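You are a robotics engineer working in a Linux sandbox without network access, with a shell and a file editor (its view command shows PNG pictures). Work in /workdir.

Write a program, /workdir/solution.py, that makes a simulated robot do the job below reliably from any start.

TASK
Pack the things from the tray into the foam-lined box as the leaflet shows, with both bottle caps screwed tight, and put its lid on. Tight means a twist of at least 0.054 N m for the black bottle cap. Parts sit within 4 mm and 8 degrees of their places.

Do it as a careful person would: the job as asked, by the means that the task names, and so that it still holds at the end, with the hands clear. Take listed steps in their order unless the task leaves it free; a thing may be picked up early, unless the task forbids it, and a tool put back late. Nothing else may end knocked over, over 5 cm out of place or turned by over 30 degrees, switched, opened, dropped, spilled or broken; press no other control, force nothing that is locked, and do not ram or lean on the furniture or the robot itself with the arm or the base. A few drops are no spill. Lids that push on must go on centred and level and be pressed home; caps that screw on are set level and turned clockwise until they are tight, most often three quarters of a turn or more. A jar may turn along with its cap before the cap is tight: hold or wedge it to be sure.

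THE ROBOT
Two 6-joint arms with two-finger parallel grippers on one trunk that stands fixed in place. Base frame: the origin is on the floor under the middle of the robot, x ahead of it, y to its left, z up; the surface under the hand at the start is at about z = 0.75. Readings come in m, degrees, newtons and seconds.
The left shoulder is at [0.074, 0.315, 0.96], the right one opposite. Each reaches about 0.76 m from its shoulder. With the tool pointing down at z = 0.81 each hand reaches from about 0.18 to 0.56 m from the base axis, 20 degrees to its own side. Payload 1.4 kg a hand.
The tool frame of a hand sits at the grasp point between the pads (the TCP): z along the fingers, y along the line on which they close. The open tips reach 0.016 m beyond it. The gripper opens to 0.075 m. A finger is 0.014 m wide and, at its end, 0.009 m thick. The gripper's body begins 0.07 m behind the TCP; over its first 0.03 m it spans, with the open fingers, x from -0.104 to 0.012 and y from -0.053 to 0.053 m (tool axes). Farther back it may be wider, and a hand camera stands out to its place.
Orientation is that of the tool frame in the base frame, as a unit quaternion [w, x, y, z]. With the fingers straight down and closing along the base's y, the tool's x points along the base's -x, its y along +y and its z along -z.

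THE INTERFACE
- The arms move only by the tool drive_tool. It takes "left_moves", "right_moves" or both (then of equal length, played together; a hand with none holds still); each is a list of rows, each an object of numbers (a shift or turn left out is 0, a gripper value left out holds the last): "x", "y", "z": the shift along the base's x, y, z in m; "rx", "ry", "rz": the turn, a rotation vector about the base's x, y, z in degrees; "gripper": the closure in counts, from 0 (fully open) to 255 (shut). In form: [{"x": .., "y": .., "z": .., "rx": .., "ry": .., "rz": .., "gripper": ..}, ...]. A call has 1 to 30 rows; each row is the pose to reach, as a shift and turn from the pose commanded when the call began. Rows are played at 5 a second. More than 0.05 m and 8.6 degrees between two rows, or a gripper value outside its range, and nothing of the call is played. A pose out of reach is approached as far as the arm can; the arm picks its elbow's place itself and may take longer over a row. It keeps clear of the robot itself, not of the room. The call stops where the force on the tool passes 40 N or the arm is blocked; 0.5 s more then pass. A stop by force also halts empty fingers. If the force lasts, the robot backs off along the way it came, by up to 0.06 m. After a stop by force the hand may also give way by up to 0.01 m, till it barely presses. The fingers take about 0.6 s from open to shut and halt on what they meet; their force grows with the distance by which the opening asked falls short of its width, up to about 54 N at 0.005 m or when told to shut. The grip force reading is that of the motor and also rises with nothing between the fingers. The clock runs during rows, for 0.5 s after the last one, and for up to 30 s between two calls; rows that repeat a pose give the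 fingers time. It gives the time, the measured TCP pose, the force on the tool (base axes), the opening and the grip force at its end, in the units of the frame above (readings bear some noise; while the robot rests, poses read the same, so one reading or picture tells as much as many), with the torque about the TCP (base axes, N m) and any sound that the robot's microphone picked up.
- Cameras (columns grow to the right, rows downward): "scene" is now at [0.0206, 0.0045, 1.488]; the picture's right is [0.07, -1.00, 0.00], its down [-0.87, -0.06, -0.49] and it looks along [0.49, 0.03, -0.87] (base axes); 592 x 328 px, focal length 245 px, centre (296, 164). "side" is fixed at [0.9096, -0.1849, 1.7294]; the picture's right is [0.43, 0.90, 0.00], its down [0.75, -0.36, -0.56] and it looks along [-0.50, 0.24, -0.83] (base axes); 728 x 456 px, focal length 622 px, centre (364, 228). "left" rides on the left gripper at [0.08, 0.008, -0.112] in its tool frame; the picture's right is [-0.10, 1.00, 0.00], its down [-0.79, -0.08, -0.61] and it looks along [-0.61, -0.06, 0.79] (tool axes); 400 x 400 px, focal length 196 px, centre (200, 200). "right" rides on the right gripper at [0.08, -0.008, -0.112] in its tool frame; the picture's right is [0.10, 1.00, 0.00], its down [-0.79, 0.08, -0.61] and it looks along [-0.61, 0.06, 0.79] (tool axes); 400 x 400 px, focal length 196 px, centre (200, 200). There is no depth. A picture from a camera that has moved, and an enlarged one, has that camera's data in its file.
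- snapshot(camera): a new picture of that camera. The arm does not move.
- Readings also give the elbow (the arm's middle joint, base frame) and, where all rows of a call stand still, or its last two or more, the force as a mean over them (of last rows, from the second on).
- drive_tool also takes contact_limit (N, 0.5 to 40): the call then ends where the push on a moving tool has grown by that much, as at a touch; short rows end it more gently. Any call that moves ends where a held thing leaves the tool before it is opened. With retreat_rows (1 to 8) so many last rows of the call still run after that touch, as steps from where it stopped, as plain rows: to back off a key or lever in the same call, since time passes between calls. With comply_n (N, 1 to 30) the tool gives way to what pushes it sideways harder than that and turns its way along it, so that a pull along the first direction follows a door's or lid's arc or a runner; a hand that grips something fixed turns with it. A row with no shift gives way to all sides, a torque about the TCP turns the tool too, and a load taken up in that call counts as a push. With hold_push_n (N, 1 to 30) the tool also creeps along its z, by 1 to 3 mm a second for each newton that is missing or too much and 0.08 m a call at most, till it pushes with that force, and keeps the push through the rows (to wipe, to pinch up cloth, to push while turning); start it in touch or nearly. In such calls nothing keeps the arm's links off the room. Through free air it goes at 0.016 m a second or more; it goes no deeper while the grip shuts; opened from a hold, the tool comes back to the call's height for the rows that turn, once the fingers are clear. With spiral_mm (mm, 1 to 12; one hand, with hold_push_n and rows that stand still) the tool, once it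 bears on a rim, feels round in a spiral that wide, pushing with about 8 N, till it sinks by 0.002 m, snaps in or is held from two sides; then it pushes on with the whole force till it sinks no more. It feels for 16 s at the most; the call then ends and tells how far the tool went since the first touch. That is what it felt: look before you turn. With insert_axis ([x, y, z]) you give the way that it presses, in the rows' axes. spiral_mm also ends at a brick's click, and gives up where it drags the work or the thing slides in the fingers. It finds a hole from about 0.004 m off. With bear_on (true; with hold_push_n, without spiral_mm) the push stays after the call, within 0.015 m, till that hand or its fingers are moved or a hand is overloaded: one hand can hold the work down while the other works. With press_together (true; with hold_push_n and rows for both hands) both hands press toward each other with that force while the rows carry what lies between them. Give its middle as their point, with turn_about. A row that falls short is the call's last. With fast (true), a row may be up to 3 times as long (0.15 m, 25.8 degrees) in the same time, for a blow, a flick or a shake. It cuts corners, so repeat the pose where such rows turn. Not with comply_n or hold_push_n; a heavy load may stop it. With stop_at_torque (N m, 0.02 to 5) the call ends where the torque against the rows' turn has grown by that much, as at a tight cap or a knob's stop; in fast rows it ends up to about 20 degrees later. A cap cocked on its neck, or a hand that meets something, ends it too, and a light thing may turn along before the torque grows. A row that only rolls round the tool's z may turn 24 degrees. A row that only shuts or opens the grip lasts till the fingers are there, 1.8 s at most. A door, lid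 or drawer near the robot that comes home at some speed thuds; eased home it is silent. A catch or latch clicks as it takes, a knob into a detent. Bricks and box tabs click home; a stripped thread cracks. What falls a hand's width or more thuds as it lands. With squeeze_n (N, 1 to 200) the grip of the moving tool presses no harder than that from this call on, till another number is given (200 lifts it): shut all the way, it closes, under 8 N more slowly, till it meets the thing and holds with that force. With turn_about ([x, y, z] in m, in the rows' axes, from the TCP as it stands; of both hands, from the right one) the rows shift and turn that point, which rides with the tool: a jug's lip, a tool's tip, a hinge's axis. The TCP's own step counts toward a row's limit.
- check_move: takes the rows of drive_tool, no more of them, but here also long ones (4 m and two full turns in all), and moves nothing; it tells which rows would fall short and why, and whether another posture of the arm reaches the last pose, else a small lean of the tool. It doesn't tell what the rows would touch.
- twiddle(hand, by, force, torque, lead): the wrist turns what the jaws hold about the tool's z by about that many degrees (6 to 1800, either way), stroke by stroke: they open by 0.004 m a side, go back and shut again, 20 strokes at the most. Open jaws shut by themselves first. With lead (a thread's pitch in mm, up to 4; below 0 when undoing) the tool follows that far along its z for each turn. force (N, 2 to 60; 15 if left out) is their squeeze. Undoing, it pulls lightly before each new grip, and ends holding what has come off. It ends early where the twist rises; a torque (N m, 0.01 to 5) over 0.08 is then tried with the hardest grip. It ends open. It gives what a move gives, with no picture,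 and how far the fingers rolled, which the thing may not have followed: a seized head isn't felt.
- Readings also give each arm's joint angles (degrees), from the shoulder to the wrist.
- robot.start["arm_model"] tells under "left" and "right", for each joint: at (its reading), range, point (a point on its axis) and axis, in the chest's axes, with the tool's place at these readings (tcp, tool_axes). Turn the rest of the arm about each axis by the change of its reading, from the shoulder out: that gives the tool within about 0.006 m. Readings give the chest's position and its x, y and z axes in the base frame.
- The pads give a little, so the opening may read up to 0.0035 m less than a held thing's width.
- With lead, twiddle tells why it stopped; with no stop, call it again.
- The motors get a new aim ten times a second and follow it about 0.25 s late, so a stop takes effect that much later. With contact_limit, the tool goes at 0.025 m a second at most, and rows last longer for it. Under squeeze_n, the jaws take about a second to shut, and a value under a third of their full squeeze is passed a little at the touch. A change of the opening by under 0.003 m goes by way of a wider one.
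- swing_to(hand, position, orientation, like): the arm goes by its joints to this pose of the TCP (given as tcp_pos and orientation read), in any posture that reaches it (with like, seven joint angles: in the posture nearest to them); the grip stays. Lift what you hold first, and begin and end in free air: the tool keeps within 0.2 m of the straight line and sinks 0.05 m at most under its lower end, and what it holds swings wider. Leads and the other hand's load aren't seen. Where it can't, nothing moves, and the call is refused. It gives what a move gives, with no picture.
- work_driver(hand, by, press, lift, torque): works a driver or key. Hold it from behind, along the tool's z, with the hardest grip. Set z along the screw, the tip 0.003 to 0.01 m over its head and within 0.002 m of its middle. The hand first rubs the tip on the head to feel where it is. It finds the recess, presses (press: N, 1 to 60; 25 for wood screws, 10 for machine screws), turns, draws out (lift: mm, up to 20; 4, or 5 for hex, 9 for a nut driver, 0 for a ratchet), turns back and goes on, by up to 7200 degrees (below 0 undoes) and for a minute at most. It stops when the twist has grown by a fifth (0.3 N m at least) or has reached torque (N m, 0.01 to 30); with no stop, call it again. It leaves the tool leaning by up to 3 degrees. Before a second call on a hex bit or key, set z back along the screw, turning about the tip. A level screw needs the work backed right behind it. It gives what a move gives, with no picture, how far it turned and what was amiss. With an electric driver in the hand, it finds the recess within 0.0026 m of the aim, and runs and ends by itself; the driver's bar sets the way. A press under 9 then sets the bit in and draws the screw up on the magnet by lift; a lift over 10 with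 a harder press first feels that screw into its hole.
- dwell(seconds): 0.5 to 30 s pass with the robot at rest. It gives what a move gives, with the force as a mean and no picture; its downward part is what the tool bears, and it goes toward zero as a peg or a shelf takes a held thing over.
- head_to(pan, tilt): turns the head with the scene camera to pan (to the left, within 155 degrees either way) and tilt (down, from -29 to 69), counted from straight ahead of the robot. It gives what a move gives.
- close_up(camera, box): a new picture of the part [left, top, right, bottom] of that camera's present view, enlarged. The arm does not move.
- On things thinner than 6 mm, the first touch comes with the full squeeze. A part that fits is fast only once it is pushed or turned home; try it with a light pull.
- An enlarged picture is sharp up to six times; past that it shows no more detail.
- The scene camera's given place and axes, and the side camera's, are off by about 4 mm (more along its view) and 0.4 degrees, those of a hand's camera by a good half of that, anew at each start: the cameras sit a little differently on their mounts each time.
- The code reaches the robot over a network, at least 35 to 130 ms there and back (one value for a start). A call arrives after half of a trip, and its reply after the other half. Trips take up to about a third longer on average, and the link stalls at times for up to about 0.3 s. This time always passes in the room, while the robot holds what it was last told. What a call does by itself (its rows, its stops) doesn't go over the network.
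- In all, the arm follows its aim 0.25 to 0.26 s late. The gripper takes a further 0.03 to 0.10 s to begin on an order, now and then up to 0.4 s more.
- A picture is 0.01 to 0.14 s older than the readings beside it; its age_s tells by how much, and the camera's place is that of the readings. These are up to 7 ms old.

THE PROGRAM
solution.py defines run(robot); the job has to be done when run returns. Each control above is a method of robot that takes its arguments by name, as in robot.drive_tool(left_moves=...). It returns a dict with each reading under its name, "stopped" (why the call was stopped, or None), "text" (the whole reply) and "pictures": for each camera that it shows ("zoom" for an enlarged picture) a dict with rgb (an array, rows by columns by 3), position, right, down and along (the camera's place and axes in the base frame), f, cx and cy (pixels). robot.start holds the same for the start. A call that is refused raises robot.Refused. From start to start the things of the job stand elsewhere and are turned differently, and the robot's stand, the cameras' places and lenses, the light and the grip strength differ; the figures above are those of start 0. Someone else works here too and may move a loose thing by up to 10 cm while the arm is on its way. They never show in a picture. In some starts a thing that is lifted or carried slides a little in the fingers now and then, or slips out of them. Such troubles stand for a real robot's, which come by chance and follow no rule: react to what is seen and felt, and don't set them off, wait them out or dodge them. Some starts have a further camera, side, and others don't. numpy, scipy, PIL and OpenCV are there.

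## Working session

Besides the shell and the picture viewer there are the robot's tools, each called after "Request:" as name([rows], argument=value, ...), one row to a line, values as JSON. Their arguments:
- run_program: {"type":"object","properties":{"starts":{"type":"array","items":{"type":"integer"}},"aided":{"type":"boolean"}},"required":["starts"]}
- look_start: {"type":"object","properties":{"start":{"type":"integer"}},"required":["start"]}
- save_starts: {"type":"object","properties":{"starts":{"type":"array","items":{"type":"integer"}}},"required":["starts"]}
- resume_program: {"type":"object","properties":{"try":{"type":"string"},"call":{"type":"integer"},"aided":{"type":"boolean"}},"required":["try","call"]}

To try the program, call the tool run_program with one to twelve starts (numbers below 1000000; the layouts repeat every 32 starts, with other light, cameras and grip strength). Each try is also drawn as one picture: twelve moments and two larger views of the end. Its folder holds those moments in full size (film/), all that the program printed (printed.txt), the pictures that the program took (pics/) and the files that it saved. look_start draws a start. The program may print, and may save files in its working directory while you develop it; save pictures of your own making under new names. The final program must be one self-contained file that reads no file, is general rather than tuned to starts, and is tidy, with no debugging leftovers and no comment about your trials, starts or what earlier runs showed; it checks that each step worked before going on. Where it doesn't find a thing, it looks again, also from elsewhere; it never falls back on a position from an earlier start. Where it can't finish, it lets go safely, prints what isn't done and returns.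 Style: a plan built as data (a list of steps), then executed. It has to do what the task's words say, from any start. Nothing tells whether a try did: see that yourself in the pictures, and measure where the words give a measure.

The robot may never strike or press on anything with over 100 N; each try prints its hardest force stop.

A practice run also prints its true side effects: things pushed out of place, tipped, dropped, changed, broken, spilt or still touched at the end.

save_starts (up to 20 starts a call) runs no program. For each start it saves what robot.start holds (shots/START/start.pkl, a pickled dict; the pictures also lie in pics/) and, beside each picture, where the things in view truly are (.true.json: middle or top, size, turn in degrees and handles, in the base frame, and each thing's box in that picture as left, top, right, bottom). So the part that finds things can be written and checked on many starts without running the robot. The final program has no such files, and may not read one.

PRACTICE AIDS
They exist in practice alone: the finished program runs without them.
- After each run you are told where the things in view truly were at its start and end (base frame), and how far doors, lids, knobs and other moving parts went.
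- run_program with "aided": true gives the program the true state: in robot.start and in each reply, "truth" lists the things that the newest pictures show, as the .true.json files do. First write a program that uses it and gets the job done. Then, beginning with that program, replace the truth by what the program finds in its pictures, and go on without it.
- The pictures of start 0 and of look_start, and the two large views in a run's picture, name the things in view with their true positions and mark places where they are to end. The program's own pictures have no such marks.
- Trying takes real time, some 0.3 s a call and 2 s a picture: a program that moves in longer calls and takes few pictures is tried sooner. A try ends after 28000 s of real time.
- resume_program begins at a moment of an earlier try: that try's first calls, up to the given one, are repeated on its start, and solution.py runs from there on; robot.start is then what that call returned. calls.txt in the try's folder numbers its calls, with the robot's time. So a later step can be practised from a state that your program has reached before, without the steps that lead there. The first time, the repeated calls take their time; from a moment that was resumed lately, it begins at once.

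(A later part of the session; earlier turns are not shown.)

```bash
cd /workdir; cat t74.py; python t74.py 034 'cotton|white tube|brown bottle' | grep -v " box \|around" | cut -c1-170
```

```text
"""t74.py RUN: the picks that ended in 'does not go'"""
import sys,glob,re
for d in sorted(glob.glob(f'/workdir/runs/{sys.argv[1]}*')):
    L=open(d+'/log.txt').read().split('\n')
    for i,l in enumerate(L):
        if 'does not go' in l and (len(sys.argv)<3 or re.search(sys.argv[2],l)):
            j=max(k for k in range(i) if ' cost ' in L[k]);print('#####',d[-12:])
            for x in L[j:i]:
                if not any(w in x for w in (' around',' box ',' opening')): print(re.sub(r'^\[(\d+) \S+ \S+\]',r'\1',x)[:150])
##### 034_start124
935 cotton buds cotton buds left final cost 2.6 slant 0 tilt -0 [ 0.  0. 71.] [0. 1. 0.]
938  sight 0.84 114 [0.5 0.7 -0.7 | -0.0 -0.1 -0.6]
941  sight 0.88 112 [0.5 -0.6 -0.2 | 0.1 0.1 0.7]
942  down [-0.3 -0.4 -1.8 | 0.1 0.1 0.3] [ 0.6 -0.6  1.1]
944  last sight 0.88 114 [-0.3 -0.1 0.7 | -0.3 -0.0 0.1]
945  grip 0.0246 0.026000000000000002 [-0.7 0.2 0.3 | -0.2 -0.3 -0.4] [2.2 0.3 0.2]
948  hold 0.81 0.88 109 [0.6 -0.0 -0.6 | -0.3 -0.4 0.1] [-0.2 -0.0 -1.6 | -0.2 1.3 -0.1] 1
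951  hold 0.88 0.9 98 [-0.5 0.1 -0.4 | -0.2 0.6 0.0] [-0.2 0.1 -1.6 | -0.1 1.0 -0.1] 1
954  hold 0.84 0.91 99 [0.5 0.0 -0.4 | -0.3 -0.2 -0.2] [-0.2 0.1 -1.1 | -0.2 0.6 -0.2] 1
957  at [-1.0 0.2 2.2 | 0.0 0.1 0.1]
958  in [-1.1 -0.3 -3.0 | 0.0 0.1 0.1] [ 2.4 -3.2  6.7]
959  rests 0.74 109 [-1.5 -0.5 -0.3 | 0.0 -0.1 1.7] [0.1 0.2 -0.3 | 0.0 -0.2 1.6]
962  in [0.9 -0.7 -1.3 | 0.0 -0.2 0.5] [ 2.5 -3.5  6.8]
963  rests 0.76 111 [0.0 -0.5 -0.2 | -0.4 -1.2 0.8] [0.1 -0.1 -0.2 | -0.4 -1.0 0.2]
966  in [0.8 -0.7 -0.4 | 0.0 -0.7 0.2] [ 1.  -2.2  4.9]
967  rests 0.76 109 [-0.3 -0.3 -0.4 | 0.4 -0.1 0.2] [0.0 0.1 -0.4 | 0.4 0.6 -0.0]
970  in [1.0 -0.7 -1.5 | 0.1 0.2 0.1] [ 2.7 -3.3  6.7]
971  rests 0.73 112 [-0.3 -1.3 -0.3 | 0.3 0.1 1.8] [-0.5 0.3 -0.3 | 0.1 -0.1 1.7]
974  in [0.5 1.4 -1.4 | 0.1 0.2 0.8] [ 0.4 -0.5  6.2]
975  rests 0.73 111 [0.8 1.2 -0.3 | 0.0 0.4 2.3] [-0.1 0.2 -0.3 | -0.1 0.2 1.5]
978  in [0.1 1.2 -1.4 | 0.0 -0.2 0.9] [-1.2  1.1  5.4]
979  rests 0.72 112 [-1.3 1.5 -0.2 | -0.0 -0.1 1.1] [-0.0 0.0 -0.2 | -0.0 0.1 0.2]
982  in [3.7 -0.1 -1.2 | 0.2 -0.3 0.4] [ 0.  -1.3  5.1]
983  rests 0.78 111 [2.8 -0.9 -0.2 | 0.4 0.2 1.4] [-0.6 0.2 -0.2 | 0.1 0.4 1.0]
986  in [-1.5 -1.3 -1.1 | -0.3 0.8 0.5] [ 1.8 -1.4  5.6]
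987  rests 0.76 101 [-1.2 0.1 -0.0 | -0.2 1.0 0.1] [-0.1 0.0 -0.0 | 0.1 0.3 -0.4]
990  in [0.1 0.6 -1.2 | 0.0 0.1 0.1] [ 0.7 -1.7  6. ]
991  rests 0.76 111 [-2.5 -0.5 -0.1 | 0.2 0.3 1.5] [-0.6 0.3 -0.1 | 0.0 0.3 1.4]
994  in [1.2 1.6 -1.3 | 0.1 0.1 0.9] [ 1.4 -3.   6.3]
995  rests 0.71 118 [3.2 0.4 -0.1 | -0.4 -0.9 0.8] [0.5 -0.3 -0.1 | -0.5 -1.0 -0.2]
##### 034_start125
110 brown bottle brown bottle left final cost 4.1 slant 30 tilt -0 [ 3.     0.    41.196] [ 0. -1.  0.]
112  sight 0.71 146 [-0.1 -0.1 -0.3 | -0.0 -0.2 -1.7]
116  sight 0.7 147 [0.1 -0.4 -0.1 | -0.0 -0.0 -0.0]
117  down [-0.6 0.4 -1.3 | 0.2 0.1 -0.1] [-0.4  0.1  0.5]
120  last sight 0.65 139 [-0.4 -0.2 0.3 | -0.1 -0.1 -0.0]
121  grip 0.0236 0.024 [0.8 -0.7 0.9 | -0.0 -0.0 0.0] [ 1.2 -0.3  0.9]
124  hold 0.69 0.78 92 [-0.8 0.2 0.8 | 0.0 0.1 0.0] [-1.5 0.2 0.6 | 0.1 -2.1 0.0] 1
124  hold 0.69 0.78 92 [-0.8 0.2 0.8 | 0.0 0.1 0.0] [-1.5 0.2 0.6 | 0.1 -2.1 0.0] 21
126  hold 0.71 0.75 115 [-0.2 -0.7 -0.4 | -0.2 0.3 -0.1] [-6.7 0.3 -3.0 | 0.2 1.4 0.1] 1
129  hold 0.64 0.76 95 [-0.4 -0.6 0.8 | -0.4 -0.1 -0.1] [-4.4 0.0 0.4 | 0.1 1.6 0.1] 1
131  at [1.2 0.9 3.3 | 0.1 -0.4 -0.3]
132  in [-3.0 -2.5 -1.1 | -0.7 0.6 0.2] [ 0.5 -0.9  0.1]
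133  rests 0.68 82 [-3.6 -3.0 -0.4 | -0.6 0.2 0.5] [-1.0 0.3 0.1 | 0.2 -0.4 0.2]
136  in [0.0 -0.6 0.2 | 0.1 -0.1 0.1] [ 0.4 -0.9  0. ]
137  rests 0.67 88 [0.5 -1.4 -0.1 | -0.9 0.2 0.2] [1.0 -1.0 -0.0 | -0.9 0.1 0.1]
140  in [0.3 -0.6 -0.5 | -0.4 -0.1 -0.3] [ 0.8 -1.   0.2]
141  rests 0.67 90 [0.5 -0.8 -0.0 | -1.1 -0.1 -0.9] [0.4 -0.5 0.0 | -0.6 -0.1 -0.8]
144  in [-0.0 0.8 -0.2 | -0.2 -0.1 -0.3] [ 3.5 -2.   2.4]
145  rests 0.67 92 [0.5 1.1 0.1 | 0.5 -0.5 -0.3] [0.8 0.8 0.0 | 0.8 -0.4 0.1]
148  in [0.1 -0.3 -0.4 | 0.3 -0.2 0.1] [0.  0.5 1.4]
149  rests 0.68 79 [0.1 0.2 0.3 | 0.4 -1.3 0.1] [-1.0 0.3 0.3 | 0.1 -1.2 -0.0]
152  in [-0.1 -0.1 0.1 | 0.2 -0.8 -0.1] [-0.3  0.7  0.6]
153  rests 0.7 83 [-0.9 0.5 0.2 | 0.3 -1.5 -0.3] [0.4 0.1 0.1 | 0.2 -0.8 -0.1]
156  in [0.1 -1.6 -0.1 | 0.1 -0.4 0.2] [-1.6  1.6  2.6]
157  rests 0.72 86 [0.4 -3.1 -0.3 | 0.1 -1.0 0.2] [-0.0 0.0 0.2 | 0.1 -0.7 -0.1]
160  in [-1.1 -0.6 -0.8 | -0.2 -0.3 0.0] [1.1 0.1 3.3]
161  rests 0.69 81 [-1.2 -0.4 0.1 | -0.9 -0.3 -0.1] [-1.2 -0.6 0.1 | -0.6 -0.1 -0.2]
164  in [0.6 1.6 -0.3 | 0.0 -0.4 -0.3] [-1.3  1.8  2.5]
165  rests 0.72 84 [-0.7 0.8 0.1 | 0.4 -0.4 -0.1] [0.6 0.5 0.1 | 0.5 -0.1 0.2]
168  in [-0.0 0.8 -0.1 | 0.4 -0.3 -0.1] [ 1.1 -0.6  1.8]
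169  rests 0.69 87 [1.8 -0.3 0.0 | 0.4 -0.1 -0.0] [-0.4 0.1 0.0 | 0.0 0.0 0.0]
##### 034_start126
272 cap brown cap left final cost 4.6 slant 30 tilt 0 [-7.25   0.    21.657] [0. 1. 0.]
274  sight 0.69 60 [-0.1 0.3 0.0 | -0.0 0.0 0.4]
279  sight 0.59 62 [0.3 0.0 0.4 | 0.0 0.0 0.0]
280  down [-0.5 -1.0 -0.3 | 0.1 -0.1 0.1] [0.6 0.5 1.2]
281  last sight 0.59 62 [0.0 0.1 0.4 | 0.0 -0.0 -0.0]
282  grip 0.0201 0.020622053116575258 [1.4 0.2 1.1 | 0.1 -0.1 0.2] [0.9 0.6 0.4]
285  hold 0.28 0.56 43 [0.5 0.0 1.0 | 0.0 0.2 0.0] [2.9 -0.0 1.5 | -0.1 -1.9 0.0] 1
285  hold 0.56 0.58 44 [0.0 0.0 0.0 | -0.0 0.0 0.0] [-8.6 0.1 9.3 | 0.2 44.4 -0.0] 21
287  hold 0.7 0.69 43 [0.1 -0.0 0.0 | -0.0 0.0 -0.0] [0.7 -0.1 -0.3 | -0.1 0.1 -0.0] 1
287  hold 0.7 0.72 43 [0.1 -0.0 0.0 | -0.0 0.0 -0.0] [3.9 -0.2 2.9 | -0.1 -55.4 -0.0] 21
288  sight 0.73 122 [-0.2 -0.1 -0.2 | -0.0 -0.1 -0.4]
291  hold 0.58 0.62 43 [0.0 -0.0 0.2 | 0.0 -0.1 -0.0] [0.5 -0.2 -0.1 | -0.0 -3.7 -0.0] 1
291  hold 0.58 0.66 43 [0.0 -0.0 0.2 | 0.0 -0.1 -0.0] [3.3 0.2 3.1 | 0.2 -55.9 0.2] 21
294  at [-0.5 -0.7 3.4 | -0.3 0.1 0.1]
295  in [2.8 3.8 -0.3 | 0.6 -0.5 0.0] [-0.4 -0.1  1.8]
296  rests 0.55 43 [2.7 3.5 0.1 | 0.4 -0.5 -0.1] [-0.8 0.1 0.1 | -0.0 0.1 0.0]
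299  in [-0.7 -0.7 -0.6 | 0.3 -0.3 -0.1] [0.2 0.5 2.4]
300  rests 0.57 41 [-1.1 -0.4 -0.1 | 0.2 -0.2 -0.1] [-0.6 0.1 -0.1 | 0.1 0.1 -0.0]
303  in [-0.2 0.1 -0.2 | 0.2 -0.1 -0.1] [ 1.6 -1.   0.1]
304  rests 0.56 41 [0.4 0.5 -0.0 | -0.1 0.2 -0.1] [0.1 0.0 -0.0 | -0.1 0.3 0.0]
307  in [-0.3 -0.9 -0.1 | -0.1 0.1 0.1] [-0.1 -0.1  3.7]
308  rests 0.59 41 [0.2 -1.7 -0.1 | -0.2 0.1 -0.1] [0.1 -0.1 -0.1 | 0.0 0.0 -0.0]
311  in [0.1 0.2 -0.6 | 0.2 0.3 -0.0] [0.  0.5 3.1]
312  rests 0.58 41 [0.4 1.2 -0.1 | 0.2 0.2 0.0] [-0.3 0.1 -0.1 | 0.0 -0.0 0.0]
315  in [-1.6 0.2 0.0 | 0.0 -0.1 0.1] [ 1.7 -0.4  2.6]
316  rests 0.59 42 [-2.0 0.6 0.0 | -0.2 -0.1 -0.0] [-0.1 0.1 0.0 | -0.0 0.0 0.0]
319  in [1.4 -0.6 -0.0 | 0.0 -0.3 0.2] [ 0.5 -0.3  3.6]
320  rests 0.57 42 [2.2 -2.1 -0.0 | -0.1 -0.3 0.1] [0.1 -0.0 -0.0 | -0.0 -0.0 0.0]
323  in [-1.5 0.3 -0.2 | -0.1 0.2 -0.1] [ 1.2 -0.2  2.6]
324  rests 0.57 45 [0.3 1.6 -0.0 | -0.3 0.2 -0.3] [0.4 -0.1 -0.0 | -0.0 0.1 -0.0]
327  in [-0.2 0.5 -0.3 | 0.4 -0.2 0.5] [-0.3  0.6  2.5]
328  rests 0.59 41 [-2.0 -0.4 -0.1 | 0.4 -0.4 0.5] [-0.5 0.1 -0.1 | 0.0 -0.1 0.0]
331  in [1.1 -1.8 -0.1 | -0.3 0.2 -0.4] [ 0.4 -0.6  5.3]
332  rests 0.56 41 [4.1 -3.1 -0.0 | -0.3 0.2 -0.5] [0.2 0.0 -0.0 | 0.0 0.1 -0.0]
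##### 034_start130
249 cap brown cap left final cost 5.7 slant 45 tilt 0 [-12.374   0.     21.474] [0. 1. 0.]
253  sight 0.56 62 [2.2 0.3 0.2 | 0.0 0.0 0.2]
256  sight 0.56 68 [0.3 0.2 0.8 | -0.1 0.0 -0.0]
257  down [0.3 0.4 -1.0 | -0.3 0.1 0.0] [ 0.5 -0.7  0.9]
258  last sight 0.6 62 [-0.1 -0.0 0.0 | 0.1 -0.0 -0.0]
259  grip 0.0199 0.020622053116575258 [0.8 0.1 0.6 | 0.0 -0.2 0.1] [ 0.  -0.7  0.5]
262  hold 0.48 0.66 45 [0.5 0.5 1.8 | 0.0 -0.3 0.1] [2.8 0.2 1.4 | 0.1 -3.1 0.0] 1
262  hold 0.48 0.66 45 [0.5 0.5 1.8 | 0.0 -0.3 0.1] [2.8 0.2 1.4 | 0.1 -3.1 0.0] 21
264  hold 0.72 0.77 50 [0.5 0.3 1.8 | 0.0 -0.2 0.0] [1.3 0.3 1.8 | -0.1 0.1 0.1] 1
265  sight 0.73 121 [0.4 0.0 -0.2 | 0.1 0.2 -0.2]
268  hold 0.44 0.58 45 [0.4 0.1 1.3 | 0.1 -0.1 0.0] [3.1 -0.0 1.2 | 0.1 -2.4 -0.0] 1
268  hold 0.44 0.55 45 [0.4 0.1 1.3 | 0.1 -0.1 0.0] [8.4 0.4 -13.4 | 0.2 -18.8 0.1] 21
271  at [0.4 -0.7 4.3 | -0.1 0.1 0.0]
272  in [3.3 2.6 -0.4 | 0.7 -0.7 0.0] [0.7 0.4 1.7]
273  rests 0.54 56 [1.8 3.5 -0.3 | 0.4 -0.6 -0.0] [-2.0 0.7 -0.3 | -0.1 -0.1 0.0]
276  in [-1.1 0.9 -0.9 | 0.4 -0.3 -0.1] [0.2 0.2 1.8]
277  rests 0.54 46 [1.2 1.3 0.5 | 0.1 -0.3 -0.3] [1.8 -0.3 0.5 | -0.1 -0.1 -0.0]
280  in [1.1 -0.7 0.1 | 0.3 -0.7 0.1] [-0.5  1.   2.2]
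281  rests 0.47 46 [3.3 -0.5 0.1 | 0.1 -0.5 0.0] [1.6 -0.1 0.1 | 0.0 0.0 0.0]
284  in [-0.9 -0.3 -0.7 | 0.2 0.1 0.0] [-0.2 -0.7  1.5]
285  rests 0.5 46 [0.1 -1.0 -0.1 | 0.1 -0.2 -0.1] [0.4 -0.1 -0.1 | 0.2 -0.2 -0.0]
288  in [-0.8 0.7 -0.8 | 0.5 -0.1 0.3] [1.2 0.3 1.5]
289  rests 0.54 49 [1.3 0.5 -0.1 | 0.2 -0.3 -0.0] [0.0 0.0 -0.1 | 0.1 -0.3 0.0]
292  in [-2.3 -0.0 -0.9 | 0.3 0.0 0.2] [ 0.  -1.   1.2]
293  rests 0.62 57 [-4.6 0.8 0.1 | -0.2 -0.2 -0.0] [-1.5 0.3 0.1 | -0.4 -0.3 0.0]
296  in [1.2 -0.2 -0.0 | 0.2 -0.5 0.1] [0.7 0.3 0.7]
297  rests 0.58 46 [2.7 -1.8 0.2 | 0.3 -0.7 0.1] [0.6 -0.2 0.2 | 0.1 -0.4 -0.0]
300  in [-0.7 0.6 -0.3 | 0.1 -0.4 0.2] [-1.1 -0.9  1.8]
301  rests 0.6 44 [0.9 2.0 0.4 | 0.1 -0.7 0.1] [0.4 -0.1 0.4 | 0.1 -0.3 0.0]
304  in [-0.9 -1.2 -0.0 | -0.0 -0.4 -0.1] [-0.9  1.4  0.9]
305  rests 0.59 44 [-2.1 -1.2 0.4 | -0.2 -0.5 -0.2] [0.5 0.0 0.4 | 0.1 -0.2 -0.0]
308  in [2.4 -0.8 -0.0 | 0.1 -0.6 0.1] [1.7 0.  1.9]
309  rests 0.58 44 [4.7 -1.0 0.3 | -0.2 -0.8 0.0] [-0.2 0.0 0.3 | -0.1 -0.2 -0.0]
##### 034_start130
366 cap brown cap left final cost 5.3 slant 45 tilt 0 [-10.717  -6.187  21.474] [-0.5    0.866  0.   ]
368  sight 0.6 74 [-0.0 -0.8 0.5 | -0.1 0.0 -0.1]
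371  sight 0.58 73 [0.2 -0.5 -0.3 | -0.0 -0.1 0.0]
372  down [0.2 0.2 1.0 | 0.1 -0.2 -0.1] [-0.4  1.1  1.1]
373  last sight 0.53 64 [0.1 -0.2 -0.4 | -0.0 -0.0 -0.0]
374  grip 0.019 0.020622053116575258 [0.0 0.1 -0.1 | -0.1 -0.2 -0.1] [-0.4 -0.3  0.5]
377  hold 0.58 0.66 44 [0.2 0.8 1.0 | 0.4 -0.3 0.1] [3.4 2.1 0.3 | 1.4 -2.0 0.0] 1
377  hold 0.58 0.66 44 [0.2 0.8 1.0 | 0.4 -0.3 0.1] [3.4 2.1 0.3 | 1.4 -2.0 0.0] 21
379  hold 0.65 0.69 40 [0.2 0.1 1.1 | 0.1 -0.0 -0.0] [2.3 1.5 0.8 | 0.4 -0.4 0.0] 1
379  hold 0.65 0.72 40 [0.2 0.1 1.1 | 0.1 -0.0 -0.0] [7.0 4.1 -0.6 | 3.3 -5.6 0.0] 21
380  sight 0.75 86 [0.1 -0.1 -0.0 | 0.1 0.1 0.0]
383  hold 0.5 0.68 43 [0.2 0.4 1.0 | 0.2 -0.0 0.0] [3.2 2.1 0.3 | 1.3 -2.0 0.0] 1
383  hold 0.5 0.68 43 [0.2 0.4 1.0 | 0.2 -0.0 0.0] [3.2 2.1 0.3 | 1.3 -2.0 0.0] 21
386  at [0.1 -0.2 2.9 | -0.1 -0.2 -0.0]
387  in [3.0 -1.2 2.0 | -0.4 -1.0 0.1] [-0.8  0.8  2.2]
388  rests 0.49 29 [4.1 -0.5 0.1 | -0.3 -0.7 0.0] [1.0 0.6 0.1 | -0.0 0.2 0.0]
391  in [1.0 0.0 0.2 | -0.3 -0.2 0.0] [-0.4 -0.2  2. ]
392  rests 0.53 29 [1.4 -0.0 0.0 | -0.3 -0.1 -0.0] [0.3 -0.1 0.0 | -0.0 0.1 -0.0]
395  in [0.7 -1.0 0.6 | -0.0 -0.2 0.1] [ 0.2 -1.4  2.1]
396  rests 0.52 29 [1.3 -0.8 0.1 | 0.0 -0.2 0.1] [0.4 0.1 0.1 | -0.0 -0.0 0.0]
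399  in [-0.5 0.4 0.0 | 0.1 0.2 0.0] [-0.6 -0.5  2. ]
400  rests 0.5 29 [-1.0 -0.4 -0.1 | 0.3 0.3 0.0] [0.1 -0.9 -0.1 | 0.1 0.1 0.0]
403  in [0.9 -0.5 0.4 | -0.3 -0.0 0.0] [-0.3 -0.4  1.4]
404  rests 0.49 30 [0.6 -0.4 -0.1 | -0.2 0.1 0.0] [-0.9 0.8 -0.1 | -0.0 0.1 -0.0]
407  in [-0.8 0.4 0.0 | -0.1 0.2 -0.0] [-0.5  0.9  1.9]
408  rests 0.49 32 [-1.3 1.7 -0.1 | -0.1 0.3 -0.0] [-0.6 0.1 -0.1 | -0.0 0.0 0.0]
411  in [-0.4 -0.9 0.3 | 0.1 -0.4 -0.3] [-0.4 -0.2  1. ]
412  rests 0.53 30 [-1.1 -2.1 0.1 | 0.3 -0.3 -0.3] [0.4 -0.1 0.1 | 0.1 0.0 -0.0]
415  in [0.5 1.5 0.0 | -0.1 0.2 0.1] [-0.7  0.4  2. ]
416  rests 0.51 28 [2.0 1.2 -0.1 | -0.1 0.3 0.1] [-0.3 -0.3 -0.1 | -0.1 0.1 -0.0]
419  in [-1.2 0.3 0.4 | 0.0 0.0 0.2] [-0.2  0.5  2. ]
420  rests 0.49 29 [-2.7 2.1 -0.0 | 0.2 0.3 0.2] [0.1 0.5 -0.0 | 0.0 0.2 0.0]
423  in [0.9 -1.3 -0.4 | -0.2 -0.0 -0.1] [ 0.5 -0.1  1. ]
424  rests 0.57 32 [-0.4 -4.3 -0.4 | -0.2 0.0 -0.1] [-1.6 -0.6 -0.4 | -0.0 0.0 -0.0]
##### 034_start131
281 cap brown cap left final cost 4.7 slant 30 tilt 0 [ 0.     7.25  21.657] [ 1. -0.  0.]
285  sight 0.7 60 [-0.8 1.3 -0.0 | -0.0 0.0 -0.2]
288  sight 0.58 60 [0.2 0.7 -0.2 | -0.0 0.1 -0.0]
289  down [-0.5 0.5 -0.8 | 0.1 -0.3 0.1] [-0.1 -0.4  0.3]
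290  last sight 0.52 61 [0.2 0.1 -0.1 | 0.0 0.1 -0.0]
291  grip 0.0195 0.020622053116575258 [0.9 -0.5 1.5 | -0.2 0.0 0.0] [2.2 0.  1.6]
294  hold 0.46 0.53 43 [0.2 -0.6 1.1 | -0.3 -0.2 0.0] [0.1 -3.6 -0.1 | -1.9 -0.0 0.0] 1
294  hold 0.46 0.64 43 [0.2 -0.6 1.1 | -0.3 -0.2 0.0] [-0.6 10.0 -21.5 | 19.7 0.4 0.1] 21
296  hold 0.58 0.66 44 [0.1 -0.5 0.9 | -0.1 -0.1 0.0] [-0.2 -4.2 -0.5 | -1.6 0.1 -0.0] 1
296  hold 0.58 0.66 44 [0.1 -0.5 0.9 | -0.1 -0.1 0.0] [-0.2 -4.2 -0.5 | -1.6 0.1 -0.0] 21
297  sight 0.69 112 [-0.0 -0.0 -0.1 | 0.3 -0.0 -0.4]
300  hold 0.47 0.52 44 [0.3 -0.6 1.0 | -0.4 -0.1 0.0] [0.4 -0.0 1.5 | 2.4 -0.1 0.0] 1
300  hold 0.47 0.52 44 [0.3 -0.6 1.0 | -0.4 -0.1 0.0] [0.4 -0.0 1.5 | 2.4 -0.1 0.0] 21
303  at [-0.3 1.1 2.4 | 0.0 0.1 0.0]
304  in [1.2 -1.9 0.1 | -0.5 -0.4 0.0] [-0.4  1.5  0.9]
305  rests 0.49 47 [2.2 -1.2 0.1 | -0.6 -0.4 0.2] [-0.1 0.0 0.1 | -0.2 0.0 0.0]
308  in [0.3 -1.8 0.1 | -0.3 -0.1 -0.2] [ 0.8 -1.3  2.6]
309  rests 0.48 44 [1.4 -2.2 0.2 | -0.7 -0.1 -0.2] [0.3 -0.9 0.1 | -0.4 0.0 0.0]
312  in [-2.4 -0.2 -2.2 | -0.1 0.0 -0.0] [0.3 0.8 0.9]
313  rests 0.42 42 [-0.1 4.2 -0.2 | -0.2 -0.0 0.1] [0.4 3.9 -0.2 | -0.1 -0.0 -0.0]
316  in [-0.8 -0.9 2.2 | -0.3 0.1 -0.1] [0.2 0.  2.8]
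317  rests 0.48 44 [-0.5 -2.9 0.3 | -0.2 0.1 -0.0] [-0.7 -3.1 0.3 | -0.1 0.1 -0.0]
320  in [-1.4 1.2 -3.2 | -0.0 0.1 -0.0] [-0.3 -0.8  0.3]
321  rests 0.41 50 [0.1 4.1 -0.2 | 0.1 0.2 -0.1] [0.5 3.4 -0.2 | 0.0 -0.0 -0.0]
324  in [-0.0 -2.3 3.6 | -0.4 0.0 0.1] [ 0.4 -0.9  4.3]
325  rests 0.49 43 [1.2 -4.3 0.4 | -0.5 -0.1 0.2] [-0.5 -3.7 0.4 | -0.1 0.0 -0.0]
328  in [-2.2 0.1 0.1 | 0.1 -0.0 -0.3] [ 0.1 -0.9  1.1]
329  rests 0.48 43 [-2.1 0.8 -0.0 | 0.2 -0.2 -0.2] [0.3 0.5 0.0 | -0.0 -0.1 -0.0]
332  in [-1.1 -0.8 -2.0 | 0.1 0.3 0.0] [0.3 0.2 0.6]
333  rests 0.48 53 [2.2 2.7 -0.2 | 0.1 0.3 0.1] [0.5 3.6 -0.3 | -0.1 0.0 -0.0]
336  in [-1.9 -0.2 2.3 | -0.4 0.0 -0.1] [ 0.6 -0.2  4.8]
337  rests 0.41 43 [-2.9 -1.6 0.3 | -0.1 -0.0 0.0] [-1.5 -4.2 0.3 | 0.2 0.0 -0.0]
340  in [-2.1 -1.4 -0.5 | 0.2 0.0 -0.1] [-0.6  1.6  0.3]
341  rests 0.45 44 [-1.3 -2.7 -0.1 | -0.1 -0.1 -0.1] [0.9 0.6 -0.1 | -0.4 0.0 -0.0]
##### 034_start131
1044 cotton buds cotton buds left final cost 4.2 slant 45 tilt -0 [ 9.192  0.    67.192] [ 0. -1.  0.]
1046  sight 0.86 116 [-1.9 1.6 -0.8 | 0.3 0.0 1.5]
1051  sight 0.91 114 [-0.1 -0.2 0.1 | -0.0 0.1 -0.7]
1052  down [-1.0 0.4 -0.5 | -0.0 0.0 0.6] [ 0.1 -0.9  0.6]
1054  last sight 0.78 103 [0.3 -0.7 0.7 | -0.1 0.1 -0.1]
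1055  grip 0.024 0.026000000000000002 [0.6 -0.0 0.4 | -0.1 0.1 -0.2] [-3.5  0.   0. ]
1058  hold 0.68 0.76 88 [-1.1 0.2 0.7 | 0.1 0.6 0.1] [-4.0 0.5 -2.0 | 0.5 1.7 -0.2] 1
1058  hold 0.68 0.86 88 [-1.1 0.2 0.7 | 0.1 0.6 0.1] [-4.2 0.5 -2.1 | 0.5 2.0 -0.2] 21
1060  hold 0.78 0.87 90 [-0.2 0.2 -0.1 | 0.1 0.0 0.1] [0.1 0.2 -0.1 | 0.1 -1.4 0.1] 1
1063  hold 0.64 0.73 90 [0.2 -0.0 0.2 | -0.1 -0.1 0.1] [0.3 -0.1 0.2 | -0.1 -0.5 0.2] 1
1063  hold 0.64 0.73 90 [0.2 -0.0 0.2 | -0.1 -0.1 0.1] [0.3 -0.1 0.2 | -0.1 -0.5 0.2] 21
1065  at [-0.5 -0.1 5.3 | -0.0 0.1 0.1]
1066  in [-4.5 -0.7 -4.4 | -0.3 1.1 -0.2] [ 1.4 -2.   1.6]
1067  rests 0.43 83 [-4.8 -1.2 0.3 | -0.7 -0.3 -0.2] [-0.4 -0.2 0.3 | -0.1 -1.3 0.0]
1070  in [1.2 0.6 -0.0 | 0.2 -0.5 0.0] [0.4 0.5 3.5]
1071  rests 0.57 87 [2.2 -0.1 -0.5 | -0.1 -0.5 0.2] [0.6 -0.0 -0.6 | 0.0 0.2 0.1]
1074  in [-0.6 -1.0 -1.5 | 0.1 -0.0 0.2] [ 0.3 -1.   2.4]
1075  rests 0.54 76 [0.3 -2.0 -0.7 | -0.1 -1.1 0.3] [0.1 0.2 -0.7 | 0.1 -1.0 0.1]
1078  in [-0.7 0.8 -1.4 | 0.0 -0.0 -0.0] [0.9 0.7 3.1]
1079  rests 0.56 85 [0.6 0.2 -0.5 | -0.4 -0.1 0.2] [0.4 -0.1 -0.5 | -0.1 0.1 0.1]
1082  in [-1.7 0.9 -1.6 | 0.1 0.1 -0.1] [-0.5  1.2  3.7]
1083  rests 0.52 77 [-1.7 -0.7 -0.3 | -1.2 -0.4 -0.2] [0.7 -0.7 -0.3 | -0.9 -0.5 -0.0]
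1086  in [-0.2 -0.9 -1.5 | -0.4 0.1 -0.1] [0.4 0.5 3.3]
1087  rests 0.53 82 [1.4 -1.7 -0.2 | 0.2 -0.1 0.2] [0.2 0.5 -0.2 | 0.9 -0.2 0.2]
1090  in [-0.9 2.2 -1.1 | 0.6 0.0 0.2] [-1.1  0.7  2.4]
1091  rests 0.6 92 [-0.3 2.3 -0.2 | -0.0 0.3 0.0] [0.6 -0.3 -0.2 | -0.2 0.4 -0.2]
1094  in [-0.1 0.4 -1.5 | 0.5 0.3 -0.1] [-1.2  1.9  3.6]
1095  rests 0.57 92 [-0.6 -2.3 -0.1 | -0.4 0.4 -0.3] [0.2 -0.4 -0.1 | -0.6 0.2 -0.1]
1098  in [0.4 0.9 -1.1 | 0.0 0.2 0.2] [ 0.4 -0.1  1.6]
1099  rests 0.52 75 [2.3 1.2 -0.3 | 0.2 -0.7 0.4] [-0.7 0.6 -0.3 | 0.4 -0.7 0.2]
1102  in [-3.4 0.6 -3.2 | 0.2 -0.1 -0.3] [ 0.7 -1.5  1.8]
1103  rests 0.42 71 [-6.2 0.3 -0.0 | -0.4 -0.6 -0.3] [-0.9 -0.0 0.0 | -0.2 -0.4 0.0]
##### 034_start145
544 white tube white tube left final cost 3.3 slant 30 tilt -0 [ 6.5    0.    51.258] [ 0. -1.  0.]
546  sight 0.65 116 [0.8 0.2 -0.1 | -0.1 0.0 -0.7]
549  sight 0.68 87 [-1.0 -0.4 0.5 | -0.2 -0.1 0.1]
550  down [-0.2 0.2 -0.6 | -0.1 -0.2 -0.3] [0.1 0.3 0.5]
551  last sight 0.75 77 [-0.1 -0.5 0.2 | 0.0 -0.0 0.0]
552  grip 0.0146 0.018000000000000002 [0.3 0.0 0.7 | 0.0 0.0 -0.0] [-1.1 -0.1  0.9]
555  hold 0.8 0.8 78 [-0.5 -0.5 0.5 | -0.4 0.1 0.0] [-2.9 -0.6 -0.6 | -0.5 1.9 0.0] 1
557  hold 0.82 0.84 76 [-0.3 0.1 0.4 | 0.0 0.1 -0.1] [-1.3 0.1 0.5 | -0.1 1.9 -0.2] 1
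560  hold 0.65 0.78 104 [0.2 0.0 -0.1 | -0.2 -0.1 -0.0] [-2.9 -0.1 -0.5 | -0.2 2.2 0.0] 1
563  at [-2.4 -1.7 4.8 | -0.1 0.4 0.1]
564  in [-3.9 -1.5 -2.4 | -0.6 0.8 0.0] [-0.5  1.3  4.3]
565  rests 0.73 70 [-1.7 -1.6 -0.1 | -0.6 1.6 0.5] [2.1 -0.1 -0.1 | -0.0 0.9 0.4]
568  in [-6.6 -1.4 -1.4 | -0.4 2.2 -0.3] [-0.6  0.3  2.8]
569  rests 0.55 93 [-6.3 0.6 -0.1 | 2.2 2.8 0.2] [1.0 0.8 -0.1 | 2.5 0.5 0.8]
572  in [1.6 -0.1 2.0 | 1.0 0.6 0.6] [-1.6  1.2  7.8]
573  rests 0.53 103 [-0.9 -0.4 0.1 | -1.6 0.3 1.2] [-2.2 -0.6 0.1 | -2.5 -0.5 0.6]
576  in [5.7 0.4 -1.4 | -0.3 -1.1 0.7] [-0.1  0.3  8.5]
577  rests 0.56 94 [6.1 2.4 0.0 | 1.3 -1.0 2.1] [-0.1 0.9 0.0 | 1.7 0.1 1.3]
580  in [1.5 -1.3 0.2 | 0.2 -0.7 0.8] [-1.4  3.4  9.6]
581  rests 0.53 102 [0.3 -1.8 -0.0 | -0.8 0.3 0.1] [-0.9 -0.2 -0.0 | -0.9 1.0 -0.7]
584  in [0.8 0.6 -0.4 | 0.3 -0.1 0.5] [-0.9  1.  10.3]
585  rests 0.54 99 [2.6 -0.1 -0.0 | 1.8 0.2 -0.1] [0.0 0.2 -0.0 | 1.5 0.4 -0.7]
588  in [-1.0 1.7 -0.4 | 0.7 -0.0 -0.4] [-0.9  2.4  9.1]
589  rests 0.57 93 [-1.1 3.3 -0.1 | 0.9 0.8 -1.2] [-0.0 -0.0 -0.1 | 0.2 0.8 -0.8]
592  in [0.3 -1.3 -0.8 | 0.5 0.4 -0.4] [-0.7  1.4  9.3]
593  rests 0.51 74 [0.7 -2.8 -0.0 | 0.5 0.7 -0.6] [1.1 -0.1 -0.0 | -0.0 0.2 -0.2]
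596  in [0.9 0.9 -0.7 | 0.2 0.1 -0.3] [-1.9  2.8 10.2]
597  rests 0.53 75 [2.8 1.7 0.0 | -0.1 -0.2 -0.6] [-1.1 0.0 0.0 | -0.1 -0.2 -0.3]
600  in [-5.8 -1.8 -1.0 | -0.2 0.9 -0.4] [-1.3  1.2  6.2]
601  rests 0.51 75 [-7.1 -0.3 -0.0 | -0.3 1.0 -0.9] [0.9 -0.0 -0.0 | 0.0 0.0 -0.3]
```

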